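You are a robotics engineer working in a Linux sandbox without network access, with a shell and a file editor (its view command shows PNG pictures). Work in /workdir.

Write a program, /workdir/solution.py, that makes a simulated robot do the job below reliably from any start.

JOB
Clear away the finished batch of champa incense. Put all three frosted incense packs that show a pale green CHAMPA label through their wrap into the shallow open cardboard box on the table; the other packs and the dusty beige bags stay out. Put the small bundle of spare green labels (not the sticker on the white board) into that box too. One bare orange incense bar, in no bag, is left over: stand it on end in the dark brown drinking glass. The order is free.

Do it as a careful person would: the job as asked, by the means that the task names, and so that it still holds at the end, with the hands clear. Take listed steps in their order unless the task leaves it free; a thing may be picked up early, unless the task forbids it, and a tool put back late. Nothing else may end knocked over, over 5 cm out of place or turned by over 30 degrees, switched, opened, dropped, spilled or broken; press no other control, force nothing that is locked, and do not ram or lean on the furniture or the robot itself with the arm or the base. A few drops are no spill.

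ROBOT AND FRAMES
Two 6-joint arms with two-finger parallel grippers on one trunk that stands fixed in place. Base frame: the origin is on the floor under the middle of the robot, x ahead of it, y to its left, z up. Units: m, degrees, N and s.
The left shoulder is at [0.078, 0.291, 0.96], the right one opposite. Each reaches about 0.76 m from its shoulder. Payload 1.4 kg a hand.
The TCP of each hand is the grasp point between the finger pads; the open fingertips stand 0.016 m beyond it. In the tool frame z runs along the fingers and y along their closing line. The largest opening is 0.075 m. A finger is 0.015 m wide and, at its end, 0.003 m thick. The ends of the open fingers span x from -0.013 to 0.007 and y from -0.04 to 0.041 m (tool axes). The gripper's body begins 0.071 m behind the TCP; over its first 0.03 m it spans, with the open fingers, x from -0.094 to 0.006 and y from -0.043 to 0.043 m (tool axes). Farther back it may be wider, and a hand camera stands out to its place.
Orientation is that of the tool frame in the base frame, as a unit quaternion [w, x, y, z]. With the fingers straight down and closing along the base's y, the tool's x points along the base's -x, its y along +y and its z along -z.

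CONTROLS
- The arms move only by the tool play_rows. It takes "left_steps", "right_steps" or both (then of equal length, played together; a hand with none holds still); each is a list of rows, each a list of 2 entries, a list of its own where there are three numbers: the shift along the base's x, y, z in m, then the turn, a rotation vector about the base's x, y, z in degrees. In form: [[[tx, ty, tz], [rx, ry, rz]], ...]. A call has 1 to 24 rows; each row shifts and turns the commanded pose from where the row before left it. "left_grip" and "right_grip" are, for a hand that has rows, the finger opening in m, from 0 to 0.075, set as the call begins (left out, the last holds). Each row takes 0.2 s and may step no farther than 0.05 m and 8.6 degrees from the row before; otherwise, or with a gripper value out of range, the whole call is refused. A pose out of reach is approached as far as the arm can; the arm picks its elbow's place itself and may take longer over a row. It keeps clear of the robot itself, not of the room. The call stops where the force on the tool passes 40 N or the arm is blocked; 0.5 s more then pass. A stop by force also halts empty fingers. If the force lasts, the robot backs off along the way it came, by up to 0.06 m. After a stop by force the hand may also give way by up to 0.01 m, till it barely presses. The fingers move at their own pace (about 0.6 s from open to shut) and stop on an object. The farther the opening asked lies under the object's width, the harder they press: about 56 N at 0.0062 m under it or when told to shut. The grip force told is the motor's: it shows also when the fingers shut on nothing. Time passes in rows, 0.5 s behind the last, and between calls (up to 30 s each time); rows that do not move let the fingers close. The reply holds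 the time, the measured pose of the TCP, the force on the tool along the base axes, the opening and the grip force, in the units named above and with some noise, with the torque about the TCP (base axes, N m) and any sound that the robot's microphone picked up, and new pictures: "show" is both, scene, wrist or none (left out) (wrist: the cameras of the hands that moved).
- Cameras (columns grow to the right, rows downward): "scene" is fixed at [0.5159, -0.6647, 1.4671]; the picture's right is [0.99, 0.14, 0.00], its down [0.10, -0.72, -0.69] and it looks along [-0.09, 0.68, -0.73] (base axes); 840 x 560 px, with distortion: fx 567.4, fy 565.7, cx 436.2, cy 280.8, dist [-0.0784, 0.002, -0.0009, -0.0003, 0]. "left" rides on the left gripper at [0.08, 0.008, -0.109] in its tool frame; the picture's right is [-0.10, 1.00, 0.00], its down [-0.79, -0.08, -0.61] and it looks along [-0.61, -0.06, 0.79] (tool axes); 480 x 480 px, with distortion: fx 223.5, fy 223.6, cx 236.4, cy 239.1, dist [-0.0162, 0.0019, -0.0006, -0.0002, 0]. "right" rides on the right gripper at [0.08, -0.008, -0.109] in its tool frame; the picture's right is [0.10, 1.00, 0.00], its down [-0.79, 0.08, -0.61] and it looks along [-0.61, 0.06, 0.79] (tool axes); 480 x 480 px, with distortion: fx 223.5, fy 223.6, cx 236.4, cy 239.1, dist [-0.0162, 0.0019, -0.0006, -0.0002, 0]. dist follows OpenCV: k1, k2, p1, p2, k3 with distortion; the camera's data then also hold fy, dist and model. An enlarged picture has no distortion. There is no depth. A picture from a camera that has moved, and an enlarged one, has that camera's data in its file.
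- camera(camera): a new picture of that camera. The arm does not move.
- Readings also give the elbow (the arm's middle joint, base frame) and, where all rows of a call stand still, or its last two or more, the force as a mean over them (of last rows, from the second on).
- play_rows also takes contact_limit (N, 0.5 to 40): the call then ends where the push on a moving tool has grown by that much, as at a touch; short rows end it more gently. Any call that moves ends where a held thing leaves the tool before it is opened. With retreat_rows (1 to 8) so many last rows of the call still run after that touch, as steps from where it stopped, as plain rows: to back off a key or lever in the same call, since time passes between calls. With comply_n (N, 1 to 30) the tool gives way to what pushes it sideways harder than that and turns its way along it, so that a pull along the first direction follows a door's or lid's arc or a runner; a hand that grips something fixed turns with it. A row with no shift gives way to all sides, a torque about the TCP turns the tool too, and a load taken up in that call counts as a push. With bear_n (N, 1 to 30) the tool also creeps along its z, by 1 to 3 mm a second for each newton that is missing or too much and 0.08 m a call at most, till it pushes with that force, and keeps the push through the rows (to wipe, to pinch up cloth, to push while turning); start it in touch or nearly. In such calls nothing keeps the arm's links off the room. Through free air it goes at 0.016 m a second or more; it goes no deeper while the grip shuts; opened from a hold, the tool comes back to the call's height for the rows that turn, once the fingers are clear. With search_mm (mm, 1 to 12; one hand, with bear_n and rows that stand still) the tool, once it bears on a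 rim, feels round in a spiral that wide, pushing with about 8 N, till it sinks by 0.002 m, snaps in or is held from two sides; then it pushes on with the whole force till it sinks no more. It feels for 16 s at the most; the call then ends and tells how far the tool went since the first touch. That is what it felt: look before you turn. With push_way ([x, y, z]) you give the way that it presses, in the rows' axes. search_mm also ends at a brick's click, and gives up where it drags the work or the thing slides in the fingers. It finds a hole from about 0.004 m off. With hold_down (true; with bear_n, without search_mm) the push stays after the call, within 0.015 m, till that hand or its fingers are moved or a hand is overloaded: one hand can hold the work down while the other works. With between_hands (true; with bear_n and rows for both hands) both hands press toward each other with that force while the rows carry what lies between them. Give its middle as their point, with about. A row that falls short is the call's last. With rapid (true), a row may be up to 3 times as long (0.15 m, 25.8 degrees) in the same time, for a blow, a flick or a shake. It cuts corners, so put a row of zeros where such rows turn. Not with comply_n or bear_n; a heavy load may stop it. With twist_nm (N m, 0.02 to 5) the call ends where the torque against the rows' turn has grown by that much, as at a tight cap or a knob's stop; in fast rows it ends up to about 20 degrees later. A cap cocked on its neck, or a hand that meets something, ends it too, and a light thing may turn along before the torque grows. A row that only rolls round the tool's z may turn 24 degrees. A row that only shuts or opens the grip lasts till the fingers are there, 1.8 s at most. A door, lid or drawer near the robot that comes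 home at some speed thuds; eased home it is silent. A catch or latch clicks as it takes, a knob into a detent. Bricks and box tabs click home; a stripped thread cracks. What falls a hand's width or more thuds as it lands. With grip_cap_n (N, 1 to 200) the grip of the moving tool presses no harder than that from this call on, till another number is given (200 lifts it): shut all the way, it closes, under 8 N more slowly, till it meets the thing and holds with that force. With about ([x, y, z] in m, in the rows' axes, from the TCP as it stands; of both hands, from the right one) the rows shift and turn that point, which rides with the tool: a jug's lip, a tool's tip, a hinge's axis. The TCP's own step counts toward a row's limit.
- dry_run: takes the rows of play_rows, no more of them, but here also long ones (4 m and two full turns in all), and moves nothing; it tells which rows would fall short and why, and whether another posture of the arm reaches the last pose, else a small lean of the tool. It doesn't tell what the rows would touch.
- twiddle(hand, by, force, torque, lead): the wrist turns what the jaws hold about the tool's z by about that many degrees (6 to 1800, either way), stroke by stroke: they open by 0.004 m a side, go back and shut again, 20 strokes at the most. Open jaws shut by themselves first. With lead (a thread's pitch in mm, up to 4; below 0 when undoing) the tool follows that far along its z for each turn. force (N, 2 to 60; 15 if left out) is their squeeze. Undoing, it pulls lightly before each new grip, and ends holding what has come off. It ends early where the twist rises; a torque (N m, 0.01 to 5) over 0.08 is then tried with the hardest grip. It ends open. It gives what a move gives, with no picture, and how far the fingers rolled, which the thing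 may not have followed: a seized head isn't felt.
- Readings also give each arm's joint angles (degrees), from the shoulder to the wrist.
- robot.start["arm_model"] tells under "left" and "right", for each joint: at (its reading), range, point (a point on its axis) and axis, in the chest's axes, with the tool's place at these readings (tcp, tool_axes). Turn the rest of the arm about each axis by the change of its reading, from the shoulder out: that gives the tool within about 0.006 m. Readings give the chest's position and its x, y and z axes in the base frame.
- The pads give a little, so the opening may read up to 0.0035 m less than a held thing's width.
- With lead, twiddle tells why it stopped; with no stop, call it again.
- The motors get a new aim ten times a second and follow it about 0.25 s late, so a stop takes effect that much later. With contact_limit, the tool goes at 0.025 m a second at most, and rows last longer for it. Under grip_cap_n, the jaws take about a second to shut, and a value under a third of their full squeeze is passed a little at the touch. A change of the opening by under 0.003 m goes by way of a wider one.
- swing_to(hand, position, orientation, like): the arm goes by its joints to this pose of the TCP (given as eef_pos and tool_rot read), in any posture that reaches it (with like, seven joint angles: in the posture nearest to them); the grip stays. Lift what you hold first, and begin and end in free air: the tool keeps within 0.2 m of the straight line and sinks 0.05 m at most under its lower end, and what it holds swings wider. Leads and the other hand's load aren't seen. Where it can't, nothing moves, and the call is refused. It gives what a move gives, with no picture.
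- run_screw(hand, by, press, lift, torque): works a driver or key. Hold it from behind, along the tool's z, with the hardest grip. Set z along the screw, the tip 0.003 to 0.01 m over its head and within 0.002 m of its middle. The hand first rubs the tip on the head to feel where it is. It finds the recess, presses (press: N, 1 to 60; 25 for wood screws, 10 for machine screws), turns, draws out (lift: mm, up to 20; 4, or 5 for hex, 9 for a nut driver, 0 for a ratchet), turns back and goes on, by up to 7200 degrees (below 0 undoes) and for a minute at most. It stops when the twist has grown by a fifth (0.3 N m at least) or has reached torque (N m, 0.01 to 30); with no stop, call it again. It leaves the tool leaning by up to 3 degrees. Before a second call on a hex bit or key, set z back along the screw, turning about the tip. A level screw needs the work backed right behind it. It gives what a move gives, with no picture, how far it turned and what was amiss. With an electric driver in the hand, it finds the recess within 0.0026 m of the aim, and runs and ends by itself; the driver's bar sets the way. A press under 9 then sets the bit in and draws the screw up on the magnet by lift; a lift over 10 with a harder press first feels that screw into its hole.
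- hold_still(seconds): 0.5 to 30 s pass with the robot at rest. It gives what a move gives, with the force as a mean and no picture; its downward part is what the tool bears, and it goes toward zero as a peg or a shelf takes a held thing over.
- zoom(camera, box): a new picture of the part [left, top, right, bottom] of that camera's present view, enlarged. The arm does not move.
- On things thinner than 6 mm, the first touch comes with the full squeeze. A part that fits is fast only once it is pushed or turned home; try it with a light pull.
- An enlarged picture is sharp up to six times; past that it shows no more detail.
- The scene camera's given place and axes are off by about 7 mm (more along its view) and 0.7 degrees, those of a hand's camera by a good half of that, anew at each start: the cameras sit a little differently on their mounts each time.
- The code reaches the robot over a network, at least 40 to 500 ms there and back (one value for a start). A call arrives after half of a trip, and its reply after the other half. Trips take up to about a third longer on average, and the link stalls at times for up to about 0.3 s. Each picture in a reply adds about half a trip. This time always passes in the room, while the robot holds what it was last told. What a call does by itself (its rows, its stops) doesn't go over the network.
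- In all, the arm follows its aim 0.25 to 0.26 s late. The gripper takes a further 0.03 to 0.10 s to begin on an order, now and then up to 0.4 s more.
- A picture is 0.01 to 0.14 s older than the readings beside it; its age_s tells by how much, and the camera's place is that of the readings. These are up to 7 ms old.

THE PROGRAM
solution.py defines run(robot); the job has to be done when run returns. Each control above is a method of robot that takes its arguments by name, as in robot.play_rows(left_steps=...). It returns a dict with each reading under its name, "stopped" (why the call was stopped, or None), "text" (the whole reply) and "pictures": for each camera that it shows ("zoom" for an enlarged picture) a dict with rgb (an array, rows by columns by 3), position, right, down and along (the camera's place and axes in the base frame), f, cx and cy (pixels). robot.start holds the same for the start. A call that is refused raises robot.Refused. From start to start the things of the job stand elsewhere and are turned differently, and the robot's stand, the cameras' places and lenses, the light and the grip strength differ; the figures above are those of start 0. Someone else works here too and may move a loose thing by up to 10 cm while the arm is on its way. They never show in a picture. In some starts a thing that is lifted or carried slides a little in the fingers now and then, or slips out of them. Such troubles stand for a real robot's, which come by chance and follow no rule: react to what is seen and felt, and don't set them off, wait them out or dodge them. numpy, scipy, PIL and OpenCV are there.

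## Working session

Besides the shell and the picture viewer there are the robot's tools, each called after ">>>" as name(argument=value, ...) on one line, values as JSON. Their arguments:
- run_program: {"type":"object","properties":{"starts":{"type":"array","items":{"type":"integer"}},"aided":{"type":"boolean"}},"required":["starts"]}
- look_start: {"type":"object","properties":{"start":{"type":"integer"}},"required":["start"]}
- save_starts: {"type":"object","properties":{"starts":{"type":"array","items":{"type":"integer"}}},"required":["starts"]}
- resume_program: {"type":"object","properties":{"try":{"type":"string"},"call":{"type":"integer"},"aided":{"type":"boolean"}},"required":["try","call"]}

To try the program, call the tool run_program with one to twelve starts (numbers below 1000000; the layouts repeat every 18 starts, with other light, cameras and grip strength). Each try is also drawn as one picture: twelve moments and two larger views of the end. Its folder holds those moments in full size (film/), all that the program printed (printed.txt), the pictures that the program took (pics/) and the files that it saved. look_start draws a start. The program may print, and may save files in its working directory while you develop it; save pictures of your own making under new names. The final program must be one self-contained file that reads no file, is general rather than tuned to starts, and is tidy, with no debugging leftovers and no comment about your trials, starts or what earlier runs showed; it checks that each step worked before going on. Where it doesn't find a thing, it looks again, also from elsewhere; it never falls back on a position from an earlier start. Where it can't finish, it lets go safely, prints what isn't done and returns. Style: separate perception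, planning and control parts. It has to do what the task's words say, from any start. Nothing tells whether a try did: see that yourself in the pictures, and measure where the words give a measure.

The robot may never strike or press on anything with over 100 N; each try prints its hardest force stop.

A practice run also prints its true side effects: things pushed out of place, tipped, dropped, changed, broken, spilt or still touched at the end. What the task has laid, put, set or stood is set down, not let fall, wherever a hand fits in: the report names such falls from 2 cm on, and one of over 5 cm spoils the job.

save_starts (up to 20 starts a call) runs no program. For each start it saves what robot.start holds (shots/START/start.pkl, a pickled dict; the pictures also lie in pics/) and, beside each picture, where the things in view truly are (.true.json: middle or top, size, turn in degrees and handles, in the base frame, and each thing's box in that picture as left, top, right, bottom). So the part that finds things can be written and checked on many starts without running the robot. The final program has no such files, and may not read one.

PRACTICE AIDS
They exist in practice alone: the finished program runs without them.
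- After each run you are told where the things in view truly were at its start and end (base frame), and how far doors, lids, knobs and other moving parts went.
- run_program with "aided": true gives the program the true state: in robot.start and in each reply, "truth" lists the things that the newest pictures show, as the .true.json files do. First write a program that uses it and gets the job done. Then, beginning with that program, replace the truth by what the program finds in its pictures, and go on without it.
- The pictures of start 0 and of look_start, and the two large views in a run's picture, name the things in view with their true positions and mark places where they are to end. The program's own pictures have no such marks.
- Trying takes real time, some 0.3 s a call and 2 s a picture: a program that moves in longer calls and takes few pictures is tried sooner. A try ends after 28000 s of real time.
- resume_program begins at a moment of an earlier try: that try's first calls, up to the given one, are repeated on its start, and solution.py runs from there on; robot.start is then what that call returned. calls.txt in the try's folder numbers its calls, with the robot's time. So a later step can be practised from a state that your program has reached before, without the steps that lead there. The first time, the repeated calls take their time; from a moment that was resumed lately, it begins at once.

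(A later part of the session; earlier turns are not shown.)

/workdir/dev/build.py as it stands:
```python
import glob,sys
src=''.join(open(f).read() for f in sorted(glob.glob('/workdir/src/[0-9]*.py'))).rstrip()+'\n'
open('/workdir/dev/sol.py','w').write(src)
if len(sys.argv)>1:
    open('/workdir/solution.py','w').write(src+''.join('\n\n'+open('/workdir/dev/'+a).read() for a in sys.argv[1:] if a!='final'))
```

```bash
cd /workdir; cat src/30_things.py
```

```text
# ======================================================================================
# Perception: finding the things
# ======================================================================================

@dataclass(frozen=True, eq=False)
class Thing:
    """A block or an upright round thing on a level surface; `heading` is that of its length."""
    kind: str
    centre: np.ndarray
    heading: float
    size: tuple                              # length, width, height
    score: float = 1.0
    foot: float = TABLE_Z
    view: View = None                        # the picture that it was found in
    tilt: float = 0.0                        # how steeply it rises along its heading, if it leans on something
    fallen: bool = False                     # whether it was found by its outline alone, after a slip

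    @property
    def axes(self):
        return np.array([unit(self.heading), unit(self.heading + np.pi / 2)])

    @property
    def frame(self):
        """The pose of its own frame, whose origin is the middle of its underside."""
        return at_height(self.centre, self.foot), turn(self.heading * UP) @ turn([0, -self.tilt, 0])

    @property
    def top(self):
        return self.foot + self.size[2] + self.size[0] / 2 * abs(np.sin(self.tilt))

    def local(self, places):
        return (np.asarray(places)[..., :2] - self.centre) @ self.axes.T

    def outside(self, places):
        """How far places lie outside its outline (below zero: inside)."""
        if self.kind in ROUND:
            return np.linalg.norm(self.local(places), axis=-1) - self.size[0] / 2
        excess = np.abs(self.local(places)) - np.array(self.size[:2]) / 2
        return np.linalg.norm(np.maximum(excess, 0), axis=-1) + np.minimum(excess.max(-1), 0)

    def spine(self, count=9):
        return self.centre + np.outer(np.linspace(-0.5, 0.5, count) * self.size[0], self.axes[0])

    def corners(self):
        return self.centre + CORNERS * np.array(self.size[:2]) / 2 @ self.axes


CORNERS = np.array([(1, 1), (1, -1), (-1, -1), (-1, 1)])
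SIZES = {"pack": (0.183, 0.038, 0.014), "bar": (0.17, 0.014, 0.011), "bundle": (0.048, 0.034, 0.011),
         "box": (0.26, 0.22, 0.07), "glass": (0.075, 0.075, 0.125), "bowl": (0.094, 0.094, 0.041)}
ROUND = ("glass", "bowl")
BOX_WALL = 0.005
BOX_FLOOR = TABLE_Z + 0.004
GLASS_FLOOR = TABLE_Z + 0.004


class Strips:
    """Means of a feature over rectangles that lie at a fixed offset from every cell of a raster."""

    def __init__(self, features, seen, source, grid, reach):
        corner = source.cell(grid.place((0, 0)))
        self.warp = np.c_[(source.axes @ grid.axes.T)[::-1, ::-1], corner[::-1]]
        self.features, self.grid, self.pad = features, grid, int(reach / grid.step) + 2
        self.shape = tuple(n - 2 * self.pad for n in grid.shape)
        self.turned = {"seen": (self._turn(seen) > 0.99).astype(np.float32)}
        self.means = {}

    def mean(self, name, along, across):
        """NaN where less than half of the rectangle is seen."""
        (i, rows), (j, columns) = (self._span(*sorted(limits)) for limits in (along, across))
        if (name, rows, columns) not in self.means:
            if name not in self.turned:
                self.turned[name] = self._turn(self.features[name]) * self.turned["seen"]
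            share, total = (cv2.blur(self.turned[n], (columns, rows), anchor=(0, 0)) for n in ("seen", name))
            self.means[name, rows, columns] = total / np.where(share > 0.5, share, np.float32("nan"))
        return self.means[name, rows, columns][i:i + self.shape[0], j:j + self.shape[1]]

    def _turn(self, values):
        return cv2.warpAffine(values.astype(np.float32), self.warp, self.grid.shape[::-1],
                              flags=cv2.INTER_LINEAR | cv2.WARP_INVERSE_MAP)

    def _span(self, low, high):
        count = int(round((high - low) / self.grid.step + 1e-6)) + 1
        return self.pad + int(round((low + high) / 2 / self.grid.step - (count - 1) / 2)), count


def colour_features(rgb, seen, step):
    """Brightness without glints, three hues, and the dark lines that seams and outlines make."""
    logs = log_colour(rgb)
    red, green, blue = np.moveaxis(logs, -1, 0)

    def disc(diameter):
        return cv2.getStructuringElement(cv2.MORPH_ELLIPSE, (max(3, int(diameter / step) | 1),) * 2)

    light = logs.mean(2)
    calm = cv2.morphologyEx(light, cv2.MORPH_OPEN, disc(0.005))
    seam = np.clip(cv2.dilate(np.where(seen, calm, 0), disc(0.007)) - light - 0.03, 0, 0.12) / 0.12
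    ridge = cv2.morphologyEx(light, cv2.MORPH_TOPHAT, disc(0.012))
    rim = np.tanh(ridge / 0.15) * np.clip((red - blue) / 0.45, 0, 1)
    return {"light": light, "calm": calm, "green": green - red, "warm": red - blue,
            "yellow": green - blue, "orange": red + 1.5 * (red - blue), "seam": seam, "rim": rim}


def average(parts, default):
    return np.mean([np.nan_to_num(part, nan=default) for part in parts], 0)


def pieces(half, count):
    limits = np.linspace(-half, half, count + 1)
    return list(zip(limits, limits[1:]))


def bar_score(strips, size):
    """An orange strip, set off from both sides all along and from beyond its ends."""
    half, core = size[0] / 2, (-0.005, 0.005)
    parts = []
    for along in pieces(half - 0.004, 4):
        beside = np.fmax(*(strips.mean("orange", along, (s * 0.011, s * 0.016)) for s in (-1, 1)))
        parts.append(np.tanh(strips.mean("orange", along, core) - beside))
    ends = [np.tanh(0.6 * (strips.mean("orange", (s * (half - 0.012), s * half), core)
                           - strips.mean("orange", (s * (half + 0.001), s * (half + 0.013)), core)))
            for s in (-1, 1)]
    hue = np.clip(np.minimum(strips.mean("warm", (-half, half), core) / 0.5,
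                             strips.mean("yellow", (-half, half), core) / 0.25), 0, 1)
    return hue * (0.7 * average(parts, 0.4) + 0.3 * average(ends, 0.2))


def bundle_score(strips, size):
    """A patch that is greener and brighter than what lies on each of its four sides."""
    along, across = (-size[0] / 2, size[0] / 2), (-size[1] / 2, size[1] / 2)
    sides = [((s * (along[1] + 0.001), s * (along[1] + 0.009)), across) for s in (-1, 1)]
    sides += [(along, (s * (across[1] + 0.001), s * (across[1] + 0.009))) for s in (-1, 1)]

    def tone(*where):
        return (2.0 * strips.mean("green", *where) + 0.25 * strips.mean("light", *where)
                - 0.3 * strips.mean("warm", *where))

    inside = tone(along, across)
    contrasts = np.array([np.nan_to_num(np.tanh(inside - tone(*side)), nan=0.2) for side in sides])
    return (0.4 * contrasts.mean(0) + 0.6 * contrasts.min(0)
            + np.clip(strips.mean("green", along, across), -0.3, 0.15))


def box_score(strips, size):
    """A thin light line of cardboard all round."""
    parts = []
    for axis, sign in itertools.product((0, 1), (-1, 1)):
        middle = size[axis] / 2 - 0.002
        for piece in pieces(size[1 - axis] / 2 - 0.01, 3):
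            def line(offset):
                band = (sign * (middle + offset),) * 2
                return strips.mean("rim", *((band, piece) if axis == 0 else (piece, band)))

            parts.append(np.fmax(line(-0.001), line(0.001)) - np.fmin(line(-0.008), line(0.008)))
    return average(parts, 0.25)


def label_contrast(strips, size):
    """How much greener a pack's greenest label-sized part is than the parts next to that."""
    across = (0.004 - size[1] / 2, size[1] / 2 - 0.004)
    best = np.full(strips.shape, -1, np.float32)
    for middle in np.arange(-0.048, 0.049, 0.008):
        label = np.fmin(*(strips.mean("green", (middle - 0.02, middle + 0.02), (0, a)) for a in across))
        rest = np.fmax(*(strips.mean("green", (middle + s * 0.028, middle + s * 0.044), across) for s in (-1, 1)))
        best = np.fmax(best, label - rest)
    return best


def wrap_score(strips, size):
    """A light, colourless strip with a seam or an outline along both sides and a step at its ends."""
    half, side = size[0] / 2, size[1] / 2
    core = (0.006 - side, side - 0.006)
    lines = [strips.mean("seam", along, (s * side,) * 2) for along in pieces(half - 0.01, 2) for s in (-1, 1)]
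    ends = [np.tanh((strips.mean("calm", (s * (half - 0.012), s * (half - 0.001)), core)
                     - strips.mean("calm", (s * half, s * (half + 0.01)), core)) / 0.4) for s in (-1, 1)]
    rough = strips.mean("seam", (0.01 - half, half - 0.01), (0.004 - side, side - 0.004))
    tinted = np.clip(strips.mean("warm", (-half, half), core) - 0.25, 0, 1)
    return 0.6 * average(lines, 0.3) + 0.4 * average(ends, 0.2) - 0.8 * rough - 2 * tinted


def pack_score(strips, size):
    return wrap_score(strips, size) + np.clip(label_contrast(strips, size) / 0.05, 0, 1) - 1


@dataclass(frozen=True)
class Model:
    """How a kind of thing is looked for."""
    score: callable
    level: float                             # the height above its foot at which its outline is true
    coarse_step: float
    coarse_turn: float
    least: float                             # the least score of one that is known to be there
    sure: float                              # the least score of one that is found anew
    widths: tuple = ()


MODELS = {"bar": Model(bar_score, 0.0055, 0.003, 4 * DEG, 0.45, 0.5),
          "bundle": Model(bundle_score, 0.007, 0.003, 15 * DEG, 0.3, 0.35),
          "box": Model(box_score, 0.07, 0.003, 2 * DEG, 0.4, 0.5),
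          "pack": Model(pack_score, 0.009, 0.002, 3 * DEG, 0.3, 0.58, (0.034, 0.037, 0.04, 0.043))}


def scan(view, kind, centre, span, step, headings, widths, foot, keep=1):
    """The best poses of a thing whose middle lies within `span` (x, y) round `centre`."""
    model, (length, _, height) = MODELS[kind], SIZES[kind]
    reach = length / 2 + 0.016
    source = Grid(centre, np.array(span) + 2 * np.hypot(reach, max(widths) / 2 + 0.016), step)
    rgb, seen = view.ortho(source, foot + model.level)
    features = colour_features(rgb, seen, step)
    found = []
    for heading in headings:
        turned = np.abs([unit(heading), unit(heading + np.pi / 2)]) @ span
        grid = Grid(centre, turned + 2 * (reach + 3 * step), step, heading)
        strips = Strips(features, seen, source, grid, reach)
        for width in widths:
            scores = np.nan_to_num(model.score(strips, (length, width)), nan=-1)
            peaks = np.argwhere((scores == cv2.dilate(scores, np.ones((7, 7)))) & (scores > 0.15))
            for peak in sorted(map(tuple, peaks), key=lambda p: -scores[p])[:2 * keep]:
                place = grid.place(refine_peak(scores, peak) + strips.pad)
                if (np.abs(place - centre) <= np.array(span) / 2).all():
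                    found.append(Thing(kind, place, wrap(heading, np.pi), (length, width, height),
                                       float(scores[peak]), foot))
    return distinct(found)[:keep]


def overlap(thing, other):
    return (other.outside(thing.spine()) < 0.3 * thing.size[1]).mean() >= 0.3


def distinct(things):
    """The best-scoring things that do not lie on one another, best first."""
    kept = []
    for thing in sorted(things, key=lambda t: -t.score):
        if not any(overlap(thing, other) for other in kept):
            kept.append(thing)
    return kept


def refit(view, thing, shift=0.012, swing=4 * DEG):
    """The thing's exact pose near where it is believed to be, or None if it is not there."""
    model = MODELS[thing.kind]
    fine_turn = model.coarse_turn / 4
    swing = max(swing, model.coarse_turn)
    step = 0.0015 if thing.kind == "box" else 0.001
    best = scan(view, thing.kind, thing.centre, (2 * shift, 2 * shift), step,
                thing.heading + np.arange(-swing, swing + 1e-6, fine_turn),
                model.widths or thing.size[1:2], thing.foot)
    return best[0] if best and best[0].score > model.least else None


def search(view, kind, area, keep):
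    """Rough poses of the likeliest things of a kind anywhere in an area."""
    model, (x0, x1, y0, y1) = MODELS[kind], area
    return scan(view, kind, np.array([x0 + x1, y0 + y1]) / 2, (x1 - x0, y1 - y0), model.coarse_step,
                np.arange(0, np.pi, model.coarse_turn), SIZES[kind][1:2], TABLE_Z, keep)


def ring_scores(view, kind, grid):
    """For each cell, how well the edges round it follow the rim of a round thing standing there."""
    diameter, _, height = SIZES[kind]
    rgb, seen = view.ortho(grid, TABLE_Z + height)
    logs = cv2.GaussianBlur(log_colour(rgb), (0, 0), 0.7)
    planes = np.dstack([logs.mean(2), 1.5 * (logs[..., 0] - logs[..., 2]), 1.5 * (logs[..., 1] - logs[..., 0])])
    slope = np.gradient(planes, grid.step, axis=0) + 1j * np.gradient(planes, grid.step, axis=1)
    seen = cv2.erode(seen.astype(np.uint8), np.ones((5, 5)))
    edges = seen * (slope ** 2).sum(2) / ((np.abs(slope) ** 2).sum(2) + 20.0 ** 2)
    span = np.arange(-int(diameter / grid.step), int(diameter / grid.step) + 1) * grid.step
    offsets = span[:, None] + 1j * span
    ring = np.clip((0.003 - np.abs(np.abs(offsets) - diameter / 2 + 0.0012)) / grid.step + 0.5, 0, 1)
    kernel = ring / ring.sum() * np.exp(2j * np.angle(offsets))

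    def gathered(values, weights):
        return cv2.filter2D(values.astype(np.float32), -1, weights.astype(np.float32), borderType=cv2.BORDER_CONSTANT)

    fit = gathered(edges.real, kernel.real) + gathered(edges.imag, kernel.imag)
    return fit / np.maximum(gathered(seen, np.abs(kernel)), 0.7)


def wall_score(view, glass):
    """How well straight edges run down both sides of a rim, as they do on a glass but not on a bowl."""
    sight = glass.centre - view.pose()[0][:2]
    across = np.array([-sight[1], sight[0]]) / np.linalg.norm(sight)
    shares = np.linspace(0.05, 0.55, 30)[:, None]
    radii = glass.size[0] / 2 - 0.0055 * (1 - shares) + np.linspace(-0.007, 0.007, 15)
    edges = []
    for side in (-1, 1):
        places = glass.centre + side * radii[..., None] * across
        rgb, seen = view.sample(at_height(places, TABLE_Z + glass.size[2] * shares))
        steps = log_colour(rgb[:, 3:]) - log_colour(rgb[:, :-3])
        steps = np.dstack([steps.mean(2), 2 * (steps[..., 0] - steps[..., 2])])
        steps *= seen[:, 3:, None] / np.sqrt((steps ** 2).sum(2, keepdims=True) + 0.08 ** 2)
        edges.append(np.linalg.norm(steps.mean(0), axis=1).max())
    return float(min(edges))


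def find_rings(view, kind, area, least):
    """Rims at the height and of the size of a kind of round thing, best first."""
    grid = Grid.over(np.array(area) + [-0.05, 0.05, -0.05, 0.05], 0.0015)
    scores = ring_scores(view, kind, grid)
    peaks = np.argwhere((scores == cv2.dilate(scores, np.ones((61, 61)))) & (scores > least))
    rings = [Thing(kind, grid.place(refine_peak(scores, peak)), 0.0, SIZES[kind], float(scores[peak]))
             for peak in map(tuple, peaks)]
    return sorted((ring for ring in rings if within(ring.centre, area)), key=lambda ring: -ring.score)


def rim_contrast(view, ring):
    """How much lighter a rim is than what shows inside it."""
    places = ring.centre + np.array([0.005, 0.01, 0.015, 0.02, 0.036])[:, None, None] * unit(np.arange(60) * np.pi / 30)
    light = log_colour(view.sample(at_height(places, TABLE_Z + ring.size[2]))[0]).mean(2)
    return float(np.median(light[-1]) - np.median(light[:-1]))


def find_glass(view, area):
    """The best rim that has tall straight walls under it and is not filled with something light."""
    rings = [ring for ring in find_rings(view, "glass", area, 0.5) if wall_score(view, ring) > 0.72]
    return max(rings, default=None,
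               key=lambda ring: ring.score + wall_score(view, ring) + min(rim_contrast(view, ring), 0))


def within(place, area):
    return area[0] <= place[0] <= area[1] and area[2] <= place[1] <= area[3]


def around(place, reach):
    return place[0] - reach, place[0] + reach, place[1] - reach, place[1] + reach


def find_box(view, area):
    """The box, sought round the largest light patch of cardboard colour."""
    grid = Grid.over(area, 0.005)
    rgb, seen = view.ortho(grid, TABLE_Z + SIZES["box"][2])
    logs = log_colour(rgb)
    cardboard = seen * (logs[..., 0] - logs[..., 2] > 0.5) * rgb[..., 0]
    middle = cv2.GaussianBlur(cardboard, (0, 0), 0.07 / grid.step, borderType=cv2.BORDER_CONSTANT)
    rough = search(view, "box", around(grid.place(np.unravel_index(middle.argmax(), grid.shape)), 0.11), 1)
    box = refit(view, rough[0]) if rough else None
    return box if box and box.score > MODELS["box"].sure else None


def likeness(first, second, thing, reach=0.0):
    """How alike a thing's place looks in two views, up to a small shift; -1 if too little is seen."""
    grid = Grid(thing.centre, np.array(thing.size[:2]) + 0.024 + 2 * reach, 0.0015, thing.heading)
    planes, sight = [], []
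    for view in (first, second):
        rgb, seen = view.ortho(grid, thing.foot + 0.7 * thing.size[2])
        red, green, blue = np.moveaxis(cv2.morphologyEx(log_colour(rgb), cv2.MORPH_OPEN, np.ones((3, 3))), -1, 0)
        looks = np.dstack([(red + green + blue) / 3, red - blue, 2 * (green - red)])
        planes.append(blur_seen(looks, seen, 1.0) - blur_seen(looks, seen, 0.012 / grid.step))
        sight.append(seen)
    pad = int(reach / grid.step)
    rows, columns = np.array(grid.shape) - 2 * pad
    fixed, best = np.s_[pad:pad + rows, pad:pad + columns], -1.0
    for i, j in itertools.product(range(2 * pad + 1), repeat=2):
        both = sight[0][fixed] & sight[1][i:i + rows, j:j + columns]
        if both.mean() > 0.2:
            a, b = planes[0][fixed][both], planes[1][i:i + rows, j:j + columns][both]
            best = max(best, float((a * b).sum() / np.sqrt((a * a).sum() * (b * b).sum() + 1e-9)))
    return best


def bar_contrast(view, feet, tops, shares):
    """How well an orange bar from each foot to its top stands out, along these shares of it."""
    origin = view.pose()[0]
    across = np.cross(tops - feet, feet - origin)
    across /= np.linalg.norm(across, axis=1, keepdims=True)
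    spine = feet[:, None] + shares[:, None] * (tops - feet)[:, None]
    offsets = np.array([-0.0135, -0.004, 0.0, 0.004, 0.0135])
    points = spine[:, :, None] + offsets[:, None] * across[:, None, None]
    rgb, _ = view.sample(points.reshape(len(feet), -1, 3), 0.001 / view.pixel_size(feet[0]))
    logs = log_colour(rgb).reshape(len(feet), len(shares), len(offsets), 3)
    looks = np.stack([logs[..., 0], 2 * (logs[..., 0] - logs[..., 2])], -1)
    core = looks[:, :, 1:4]
    own = np.median(core[:, shares > 0], axis=(1, 2))[:, None, None]
    unlike = np.tanh(np.linalg.norm(looks - own, axis=-1) / 0.35)
    sides = unlike[:, shares > 0][..., [0, 4]].mean((1, 2)) - 1.5 * unlike[:, shares > 0, 1:4].mean((1, 2))
    end = unlike[:, shares < 0, 1:4].mean((1, 2)) if (shares < 0).any() else sides
    return np.clip(own[:, 0, 0, 1] / 1.2, 0, 1) * (0.6 * sides + 0.4 * end)


def find_bar_foot(view, foot, top):
    """How far across the line of sight a hanging bar's foot lies from where it is expected."""
    across = np.linalg.svd((foot - view.pose()[0])[None])[2][1:]
    steps = np.arange(-0.036, 0.037, 0.0015)
    shifts = np.array(list(itertools.product(steps, steps))) @ across
    shares = np.r_[np.linspace(-0.11, -0.06, 4), np.linspace(0.03, 0.15, 6), np.linspace(0.2, 0.6, 8)]
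    scores = bar_contrast(view, foot + shifts, top + 0.7 * shifts, shares)
    scores -= 0.05 * (np.linalg.norm(shifts, axis=1) / 0.03) ** 2
    return shifts[scores.argmax()], float(scores.max())


def bar_in_glass(view, glass):
    """How well a bar that stands or leans in the glass shows round the height of the rim."""
    places = np.array(list(itertools.product(np.arange(-0.036, 0.037, 0.003), repeat=2)))
    places = places[np.linalg.norm(places, axis=1) < 0.036]
    feet = np.vstack([at_height(glass.centre - share * places, GLASS_FLOOR) for share in (-0.5, 0, 0.5)])
    ways = np.tile(at_height(glass.centre + places, TABLE_Z + glass.size[2]), (3, 1)) - feet
    tops = feet + SIZES["bar"][0] * ways / np.linalg.norm(ways, axis=1, keepdims=True)
    return float(bar_contrast(view, feet, tops, np.linspace(0.72, 0.97, 10)).max())


def screened(points, viewpoint, holders):
    """Whether the wall of one of these open, upright things stands between each point and a viewpoint."""
    behind = np.zeros(points.shape[:-1], bool)
    for holder in holders:
        below = (holder.top - points[..., 2:]) / (viewpoint[2] - points[..., 2:])
        along = np.array([holder.outside(points + share * below * (viewpoint - points)) for share in (0, 0.3, 0.7, 1)])
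        behind |= (below[..., 0] > 0) & (along.min(0) < 0.002) & (along.max(0) > -0.008)
    return behind


def covers_box_floor(view, box, thing):
    """The share of a thing's expected outline, as far as the walls show it, that is not cardboard."""
    grid = Grid(thing.centre, np.array(thing.size[:2]) + 0.02, 0.002, thing.heading)
    rgb, seen = view.ortho(grid, thing.top)
    seen &= ~screened(at_height(grid.places(), thing.top), view.pose()[0], [box])
    logs = log_colour(rgb[seen])
    return float(np.mean(logs[:, 0] - logs[:, 2] < 0.45)) if seen.mean() > 0.2 else None


def pack_freshness(view, pack):
    """Green of a pack's label less the beige of its wrap: high for CHAMPA, low for the dusty bags."""
    grid = Grid(pack.centre, (pack.size[0] - 0.03, 0.02), 0.002, pack.heading)
    rgb, seen = view.ortho(grid, pack.top)
    if seen.mean() < 0.5:
        return -1.0
    red, green, blue = log_colour(rgb[seen]).T
    return float(np.percentile(green - red, 88) - np.median(red - blue))


def find_table_edge(views):
    """The x of the table's near edge: the long line across that all views agree on."""
    grid = Grid.over((0.15, 0.44, -0.45, 0.45), 0.002)
    lines = 0
    for view in views:
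        rgb, seen = view.ortho(grid, TABLE_Z)
        logs = cv2.blur(log_colour(rgb), (9, 1))
        planes = np.dstack([logs.mean(2), 4 * (logs[..., 1] - logs[..., 0])])
        steps = np.tanh(np.linalg.norm(planes[4:] - planes[:-4], axis=2) / 0.25) * (seen[4:] & seen[:-4])
        steps -= ndimage.median_filter(steps, (15, 1))
        rows, columns = np.indices(steps.shape)
        slanted = [ndimage.map_coordinates(steps, [rows + slope * (columns - grid.middle[1]), columns], order=1)
                   for slope in np.linspace(-0.03, 0.03, 13)]
        lines = lines + np.mean(slanted, 2).max(0)
    edges = grid.place(np.c_[np.arange(len(lines)) + 2, np.zeros(len(lines))])[:, 0]
    return float(edges[np.argmax(lines * (edges > STAND_EDGE + 0.025))])


def block_points(thing, margin=0.0):
    """The corners of a block, or points round the top and foot of a round thing."""
    half = np.array(thing.size[:2]) / 2 + margin
    outline = half * (unit(np.arange(16) * np.pi / 8) if thing.kind in ROUND else CORNERS)
    position, axes = thing.frame
    return position + np.vstack([at_height(outline, 0.0), at_height(outline, thing.size[2])]) @ axes.T


def arrivals(before, after, taken):
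    """The later of two scene views, light where a thing has come to lie that was taken from its place."""
    earlier, later = (cv2.GaussianBlur(log_colour(view.pixels[..., 0 if taken.kind == "bar" else 2]), (0, 0), 0.8)
                      for view in (before, after))
    gain = later - earlier - np.median(later - earlier)
    values = (gain + np.where(after.covered(block_points(taken), 1), 0.55, -0.06)) / 0.3
    return after.painted(ndimage.grey_opening(values, 5) * (before.pixels[..., 3] > 0))


def paleness(view):
    """A view that is light where something is pale, which neither the table nor cardboard is."""
    blue = log_colour(view.pixels[..., 2])
    return view.painted(1 + (blue - np.percentile(blue[view.pixels[..., 3] > 0], 99)) / 1.2)


def resting(poses, length, ground):
    """The height of the middle and the tilt with which a rod settles at each pose (x, y, heading)."""
    along, tilts = np.linspace(-0.5, 0.5, int(length / 0.004)) * length, np.arange(-48, 49, 2) * DEG
    heights = ground(poses[:, None, :2] + along[:, None] * unit(poses[:, None, 2])).astype(np.float32)
    rises = np.where(np.abs(along) <= length / 2 * np.cos(tilts)[:, None], np.outer(np.tan(tilts), along), np.inf)
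    middles = np.array([(heights - rise).max(1) for rise in rises.astype(np.float32)])
    return middles.min(0).astype(float).round(4), tilts[middles.argmin(0)]


def outline_scores(view, size, poses, ground, holders, reach):
    """How much lighter a view is just inside the outline of a block at each pose than just outside."""
    foot, tilt = resting(poses, size[0], ground)
    middle, origin = at_height(poses, foot + size[2] / 2), view.pose()[0]
    axes = np.stack([at_height(np.cos(tilt)[:, None] * unit(poses[:, 2]), np.sin(tilt)),
                     at_height(unit(poses[:, 2] + np.pi / 2), 0.0)], 1)
    sight = (origin - middle)[:, None]
    slant = np.abs(dot(axes, sight)) / np.maximum(dot(np.cross(axes[:, :1], axes[:, 1:]), sight), 0.1)
    half = (np.array(size[:2]) + size[2] * slant)[:, None] / 2
    rim = np.array([(a, s) for a in np.linspace(-0.8, 0.8, 7) for s in (-1, 1)]
                   + [(s, a) for a in (-0.4, 0, 0.4) for s in (-1, 1)])
    outward = np.trunc(rim)
    points = middle[:, None] + np.concatenate([rim * half - outward * np.minimum(reach, half),
                                               rim * half + outward * reach], 1) @ axes
    grey, seen = view.sample(points)
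    (inner, outer), seen = np.split(grey[..., 0] / 255, 2, 1), seen & ~screened(points, origin, holders)
    inner_seen, outer_seen = np.split(seen, 2, 1)
    return (inner_seen * (inner - np.where(outer_seen, outer, 0.5))).mean(1), foot, tilt


def find_fallen(view, thing, ground, holders, wanted):
    """The likeliest pose of a thing that shows light in a view, at one of the `wanted` places, however it lies."""
    random, grid = np.random.default_rng(0), Grid.over(WORK_AREA, 0.004)
    grey, seen = view.ortho(grid, TABLE_Z + 0.015)
    places = grid.places()[ndimage.binary_opening(seen & (grey[..., 0] > 150)) & wanted(grid.places())]
    if not len(places):
        return None
    poses = np.c_[random.choice(places, 9000) + random.normal(0, 0.012, (9000, 2)), random.uniform(0, np.pi, 9000)]
    for spread in (0.012, 0.008, 0.005, 0.003, 0.002, 0.001):
        scores, foot, tilt = outline_scores(view, thing.size, poses, ground, holders, max(spread, 0.003))
        order = np.argsort(-scores * wanted(poses[:, :2]))
        k = order[0]
        best = replace(thing, centre=poses[k, :2], heading=poses[k, 2], score=float(scores[k]), foot=float(foot[k]),
                       tilt=tilt[k])
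        poses = np.repeat(poses[order[:30]], 50, 0)
        poses += random.normal(0, spread, poses.shape) * [1, 1, 2 / thing.size[0]] * random.random((len(poses), 1))
    return best


class Clutter:
    """Where unnamed things lie on the table.

    The table is dark and the things on it are light, but so is its sheen.  Sheen moves with the
    viewpoint, so a place is bare if any view shows it dark, and stays so while it looks the same.
    """

    def __init__(self, edge):
        self.grid = Grid.over(WORK_AREA, 0.002)
        self.on_table = self.grid.places()[..., 0] > edge
        self.taken = self.on_table.copy()
        self.last_light = np.full(self.grid.shape, np.nan)
        self.named = np.zeros(self.grid.shape, bool)

    def taken_at(self, places):
        return ndimage.map_coordinates(self.taken, np.moveaxis(self.grid.cell(places), -1, 0), order=0)

    def update(self, scene_view, other_views, things):
        light, dark, seen = self._look(scene_view, things)
        change = light - self.last_light
        change -= np.nanmedian(change[seen & self.on_table]) if np.isfinite(change[seen]).any() else 0
        arrived = ndimage.binary_opening(seen & ~dark & (change > 0.3), iterations=2)
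        named = np.any([t.outside(self.grid.places()) < 0.007 for t in things] + [~self.on_table], 0)
        stayed = seen & (np.abs(change) < 0.12)
        self.taken = (self.taken | arrived | self.named & stayed) & ~dark & ~named
        self.last_light, self.named = np.where(seen, light, self.last_light), named
        self.clear(other_views, things)

    def clear(self, views, things):
        for view in views:
            self.taken &= ~self._look(view, things)[1]
        self.taken = ndimage.binary_opening(self.taken, iterations=2)

    def _look(self, view, things):
        rgb, seen = view.ortho(self.grid, TABLE_Z + 0.007)
        origin = view.pose()[0]
        for thing in things:
            if thing.size[2] > 0.03:
                points = block_points(thing, 0.004)
                stretch = (origin[2] - TABLE_Z) / np.maximum(origin[2] - points[:, 2:], 0.02)
                shadow = self.grid.cell(origin + (points - origin) * stretch)[:, ::-1].astype(np.int32)
                seen &= cv2.fillConvexPoly(np.ones(seen.shape, np.uint8), cv2.convexHull(shadow), 0) > 0
        logs = log_colour(rgb)
        light = logs.mean(2)
        if (seen & self.on_table).sum() < 1000:
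            return light, np.zeros_like(seen), np.zeros_like(seen)
        low, high = np.percentile(light[seen & self.on_table], (20, 97))
        tinted = logs[..., 0] - logs[..., 2] > 0.55
        return light, seen & (light < low + np.where(tinted, 0.25, 0.6) * (high - low)), seen
```

```bash
cd /workdir/dev; python build.py final; cp ../solution.py final_b.py; rm -rf src_019; cp -r ../src src_019; wc -l ../solution.py; awk 'length>120' ../solution.py | wc -l; grep -n -i "truth\|open(\|pickle\|debug\|todo\|trial\|start [0-9]\|run [0-9]" ../solution.py; python - <<'E'
import ast,re,collections
src=open('/workdir/solution.py').read(); t=ast.parse(src)
names=[n.name for n in ast.walk(t) if isinstance(n,(ast.FunctionDef,ast.ClassDef))]
for n in ast.walk(t):
    if isinstance(n,ast.Assign):
        for x in ast.walk(n.targets[0]):
            if isinstance(x,ast.Name) and x.id.isupper(): names.append(x.id)
c=collections.Counter(re.findall(r'\w+',src))
print([n for n in set(names) if c[n]<2])
E
tail -15 ../solution.py
```

```text
2126 ../solution.py
0
['GLASS', 'FLAT', 'TABLE', 'CLUTTER']
        share = covers_box_floor(view, self.scene.box, thing)
        if share is None or share > 0.2:
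            self.scene.boxed.append(thing)


def run(robot):
    job = Job(robot)
    try:
        job.work()
    except Exception as trouble:
        print(f"The job cannot go on: {trouble}.")
        with contextlib.suppress(Trouble):
            job.put_down_here()
    for kind in job.undone():
        print(f"Not done: {kind}.")
```

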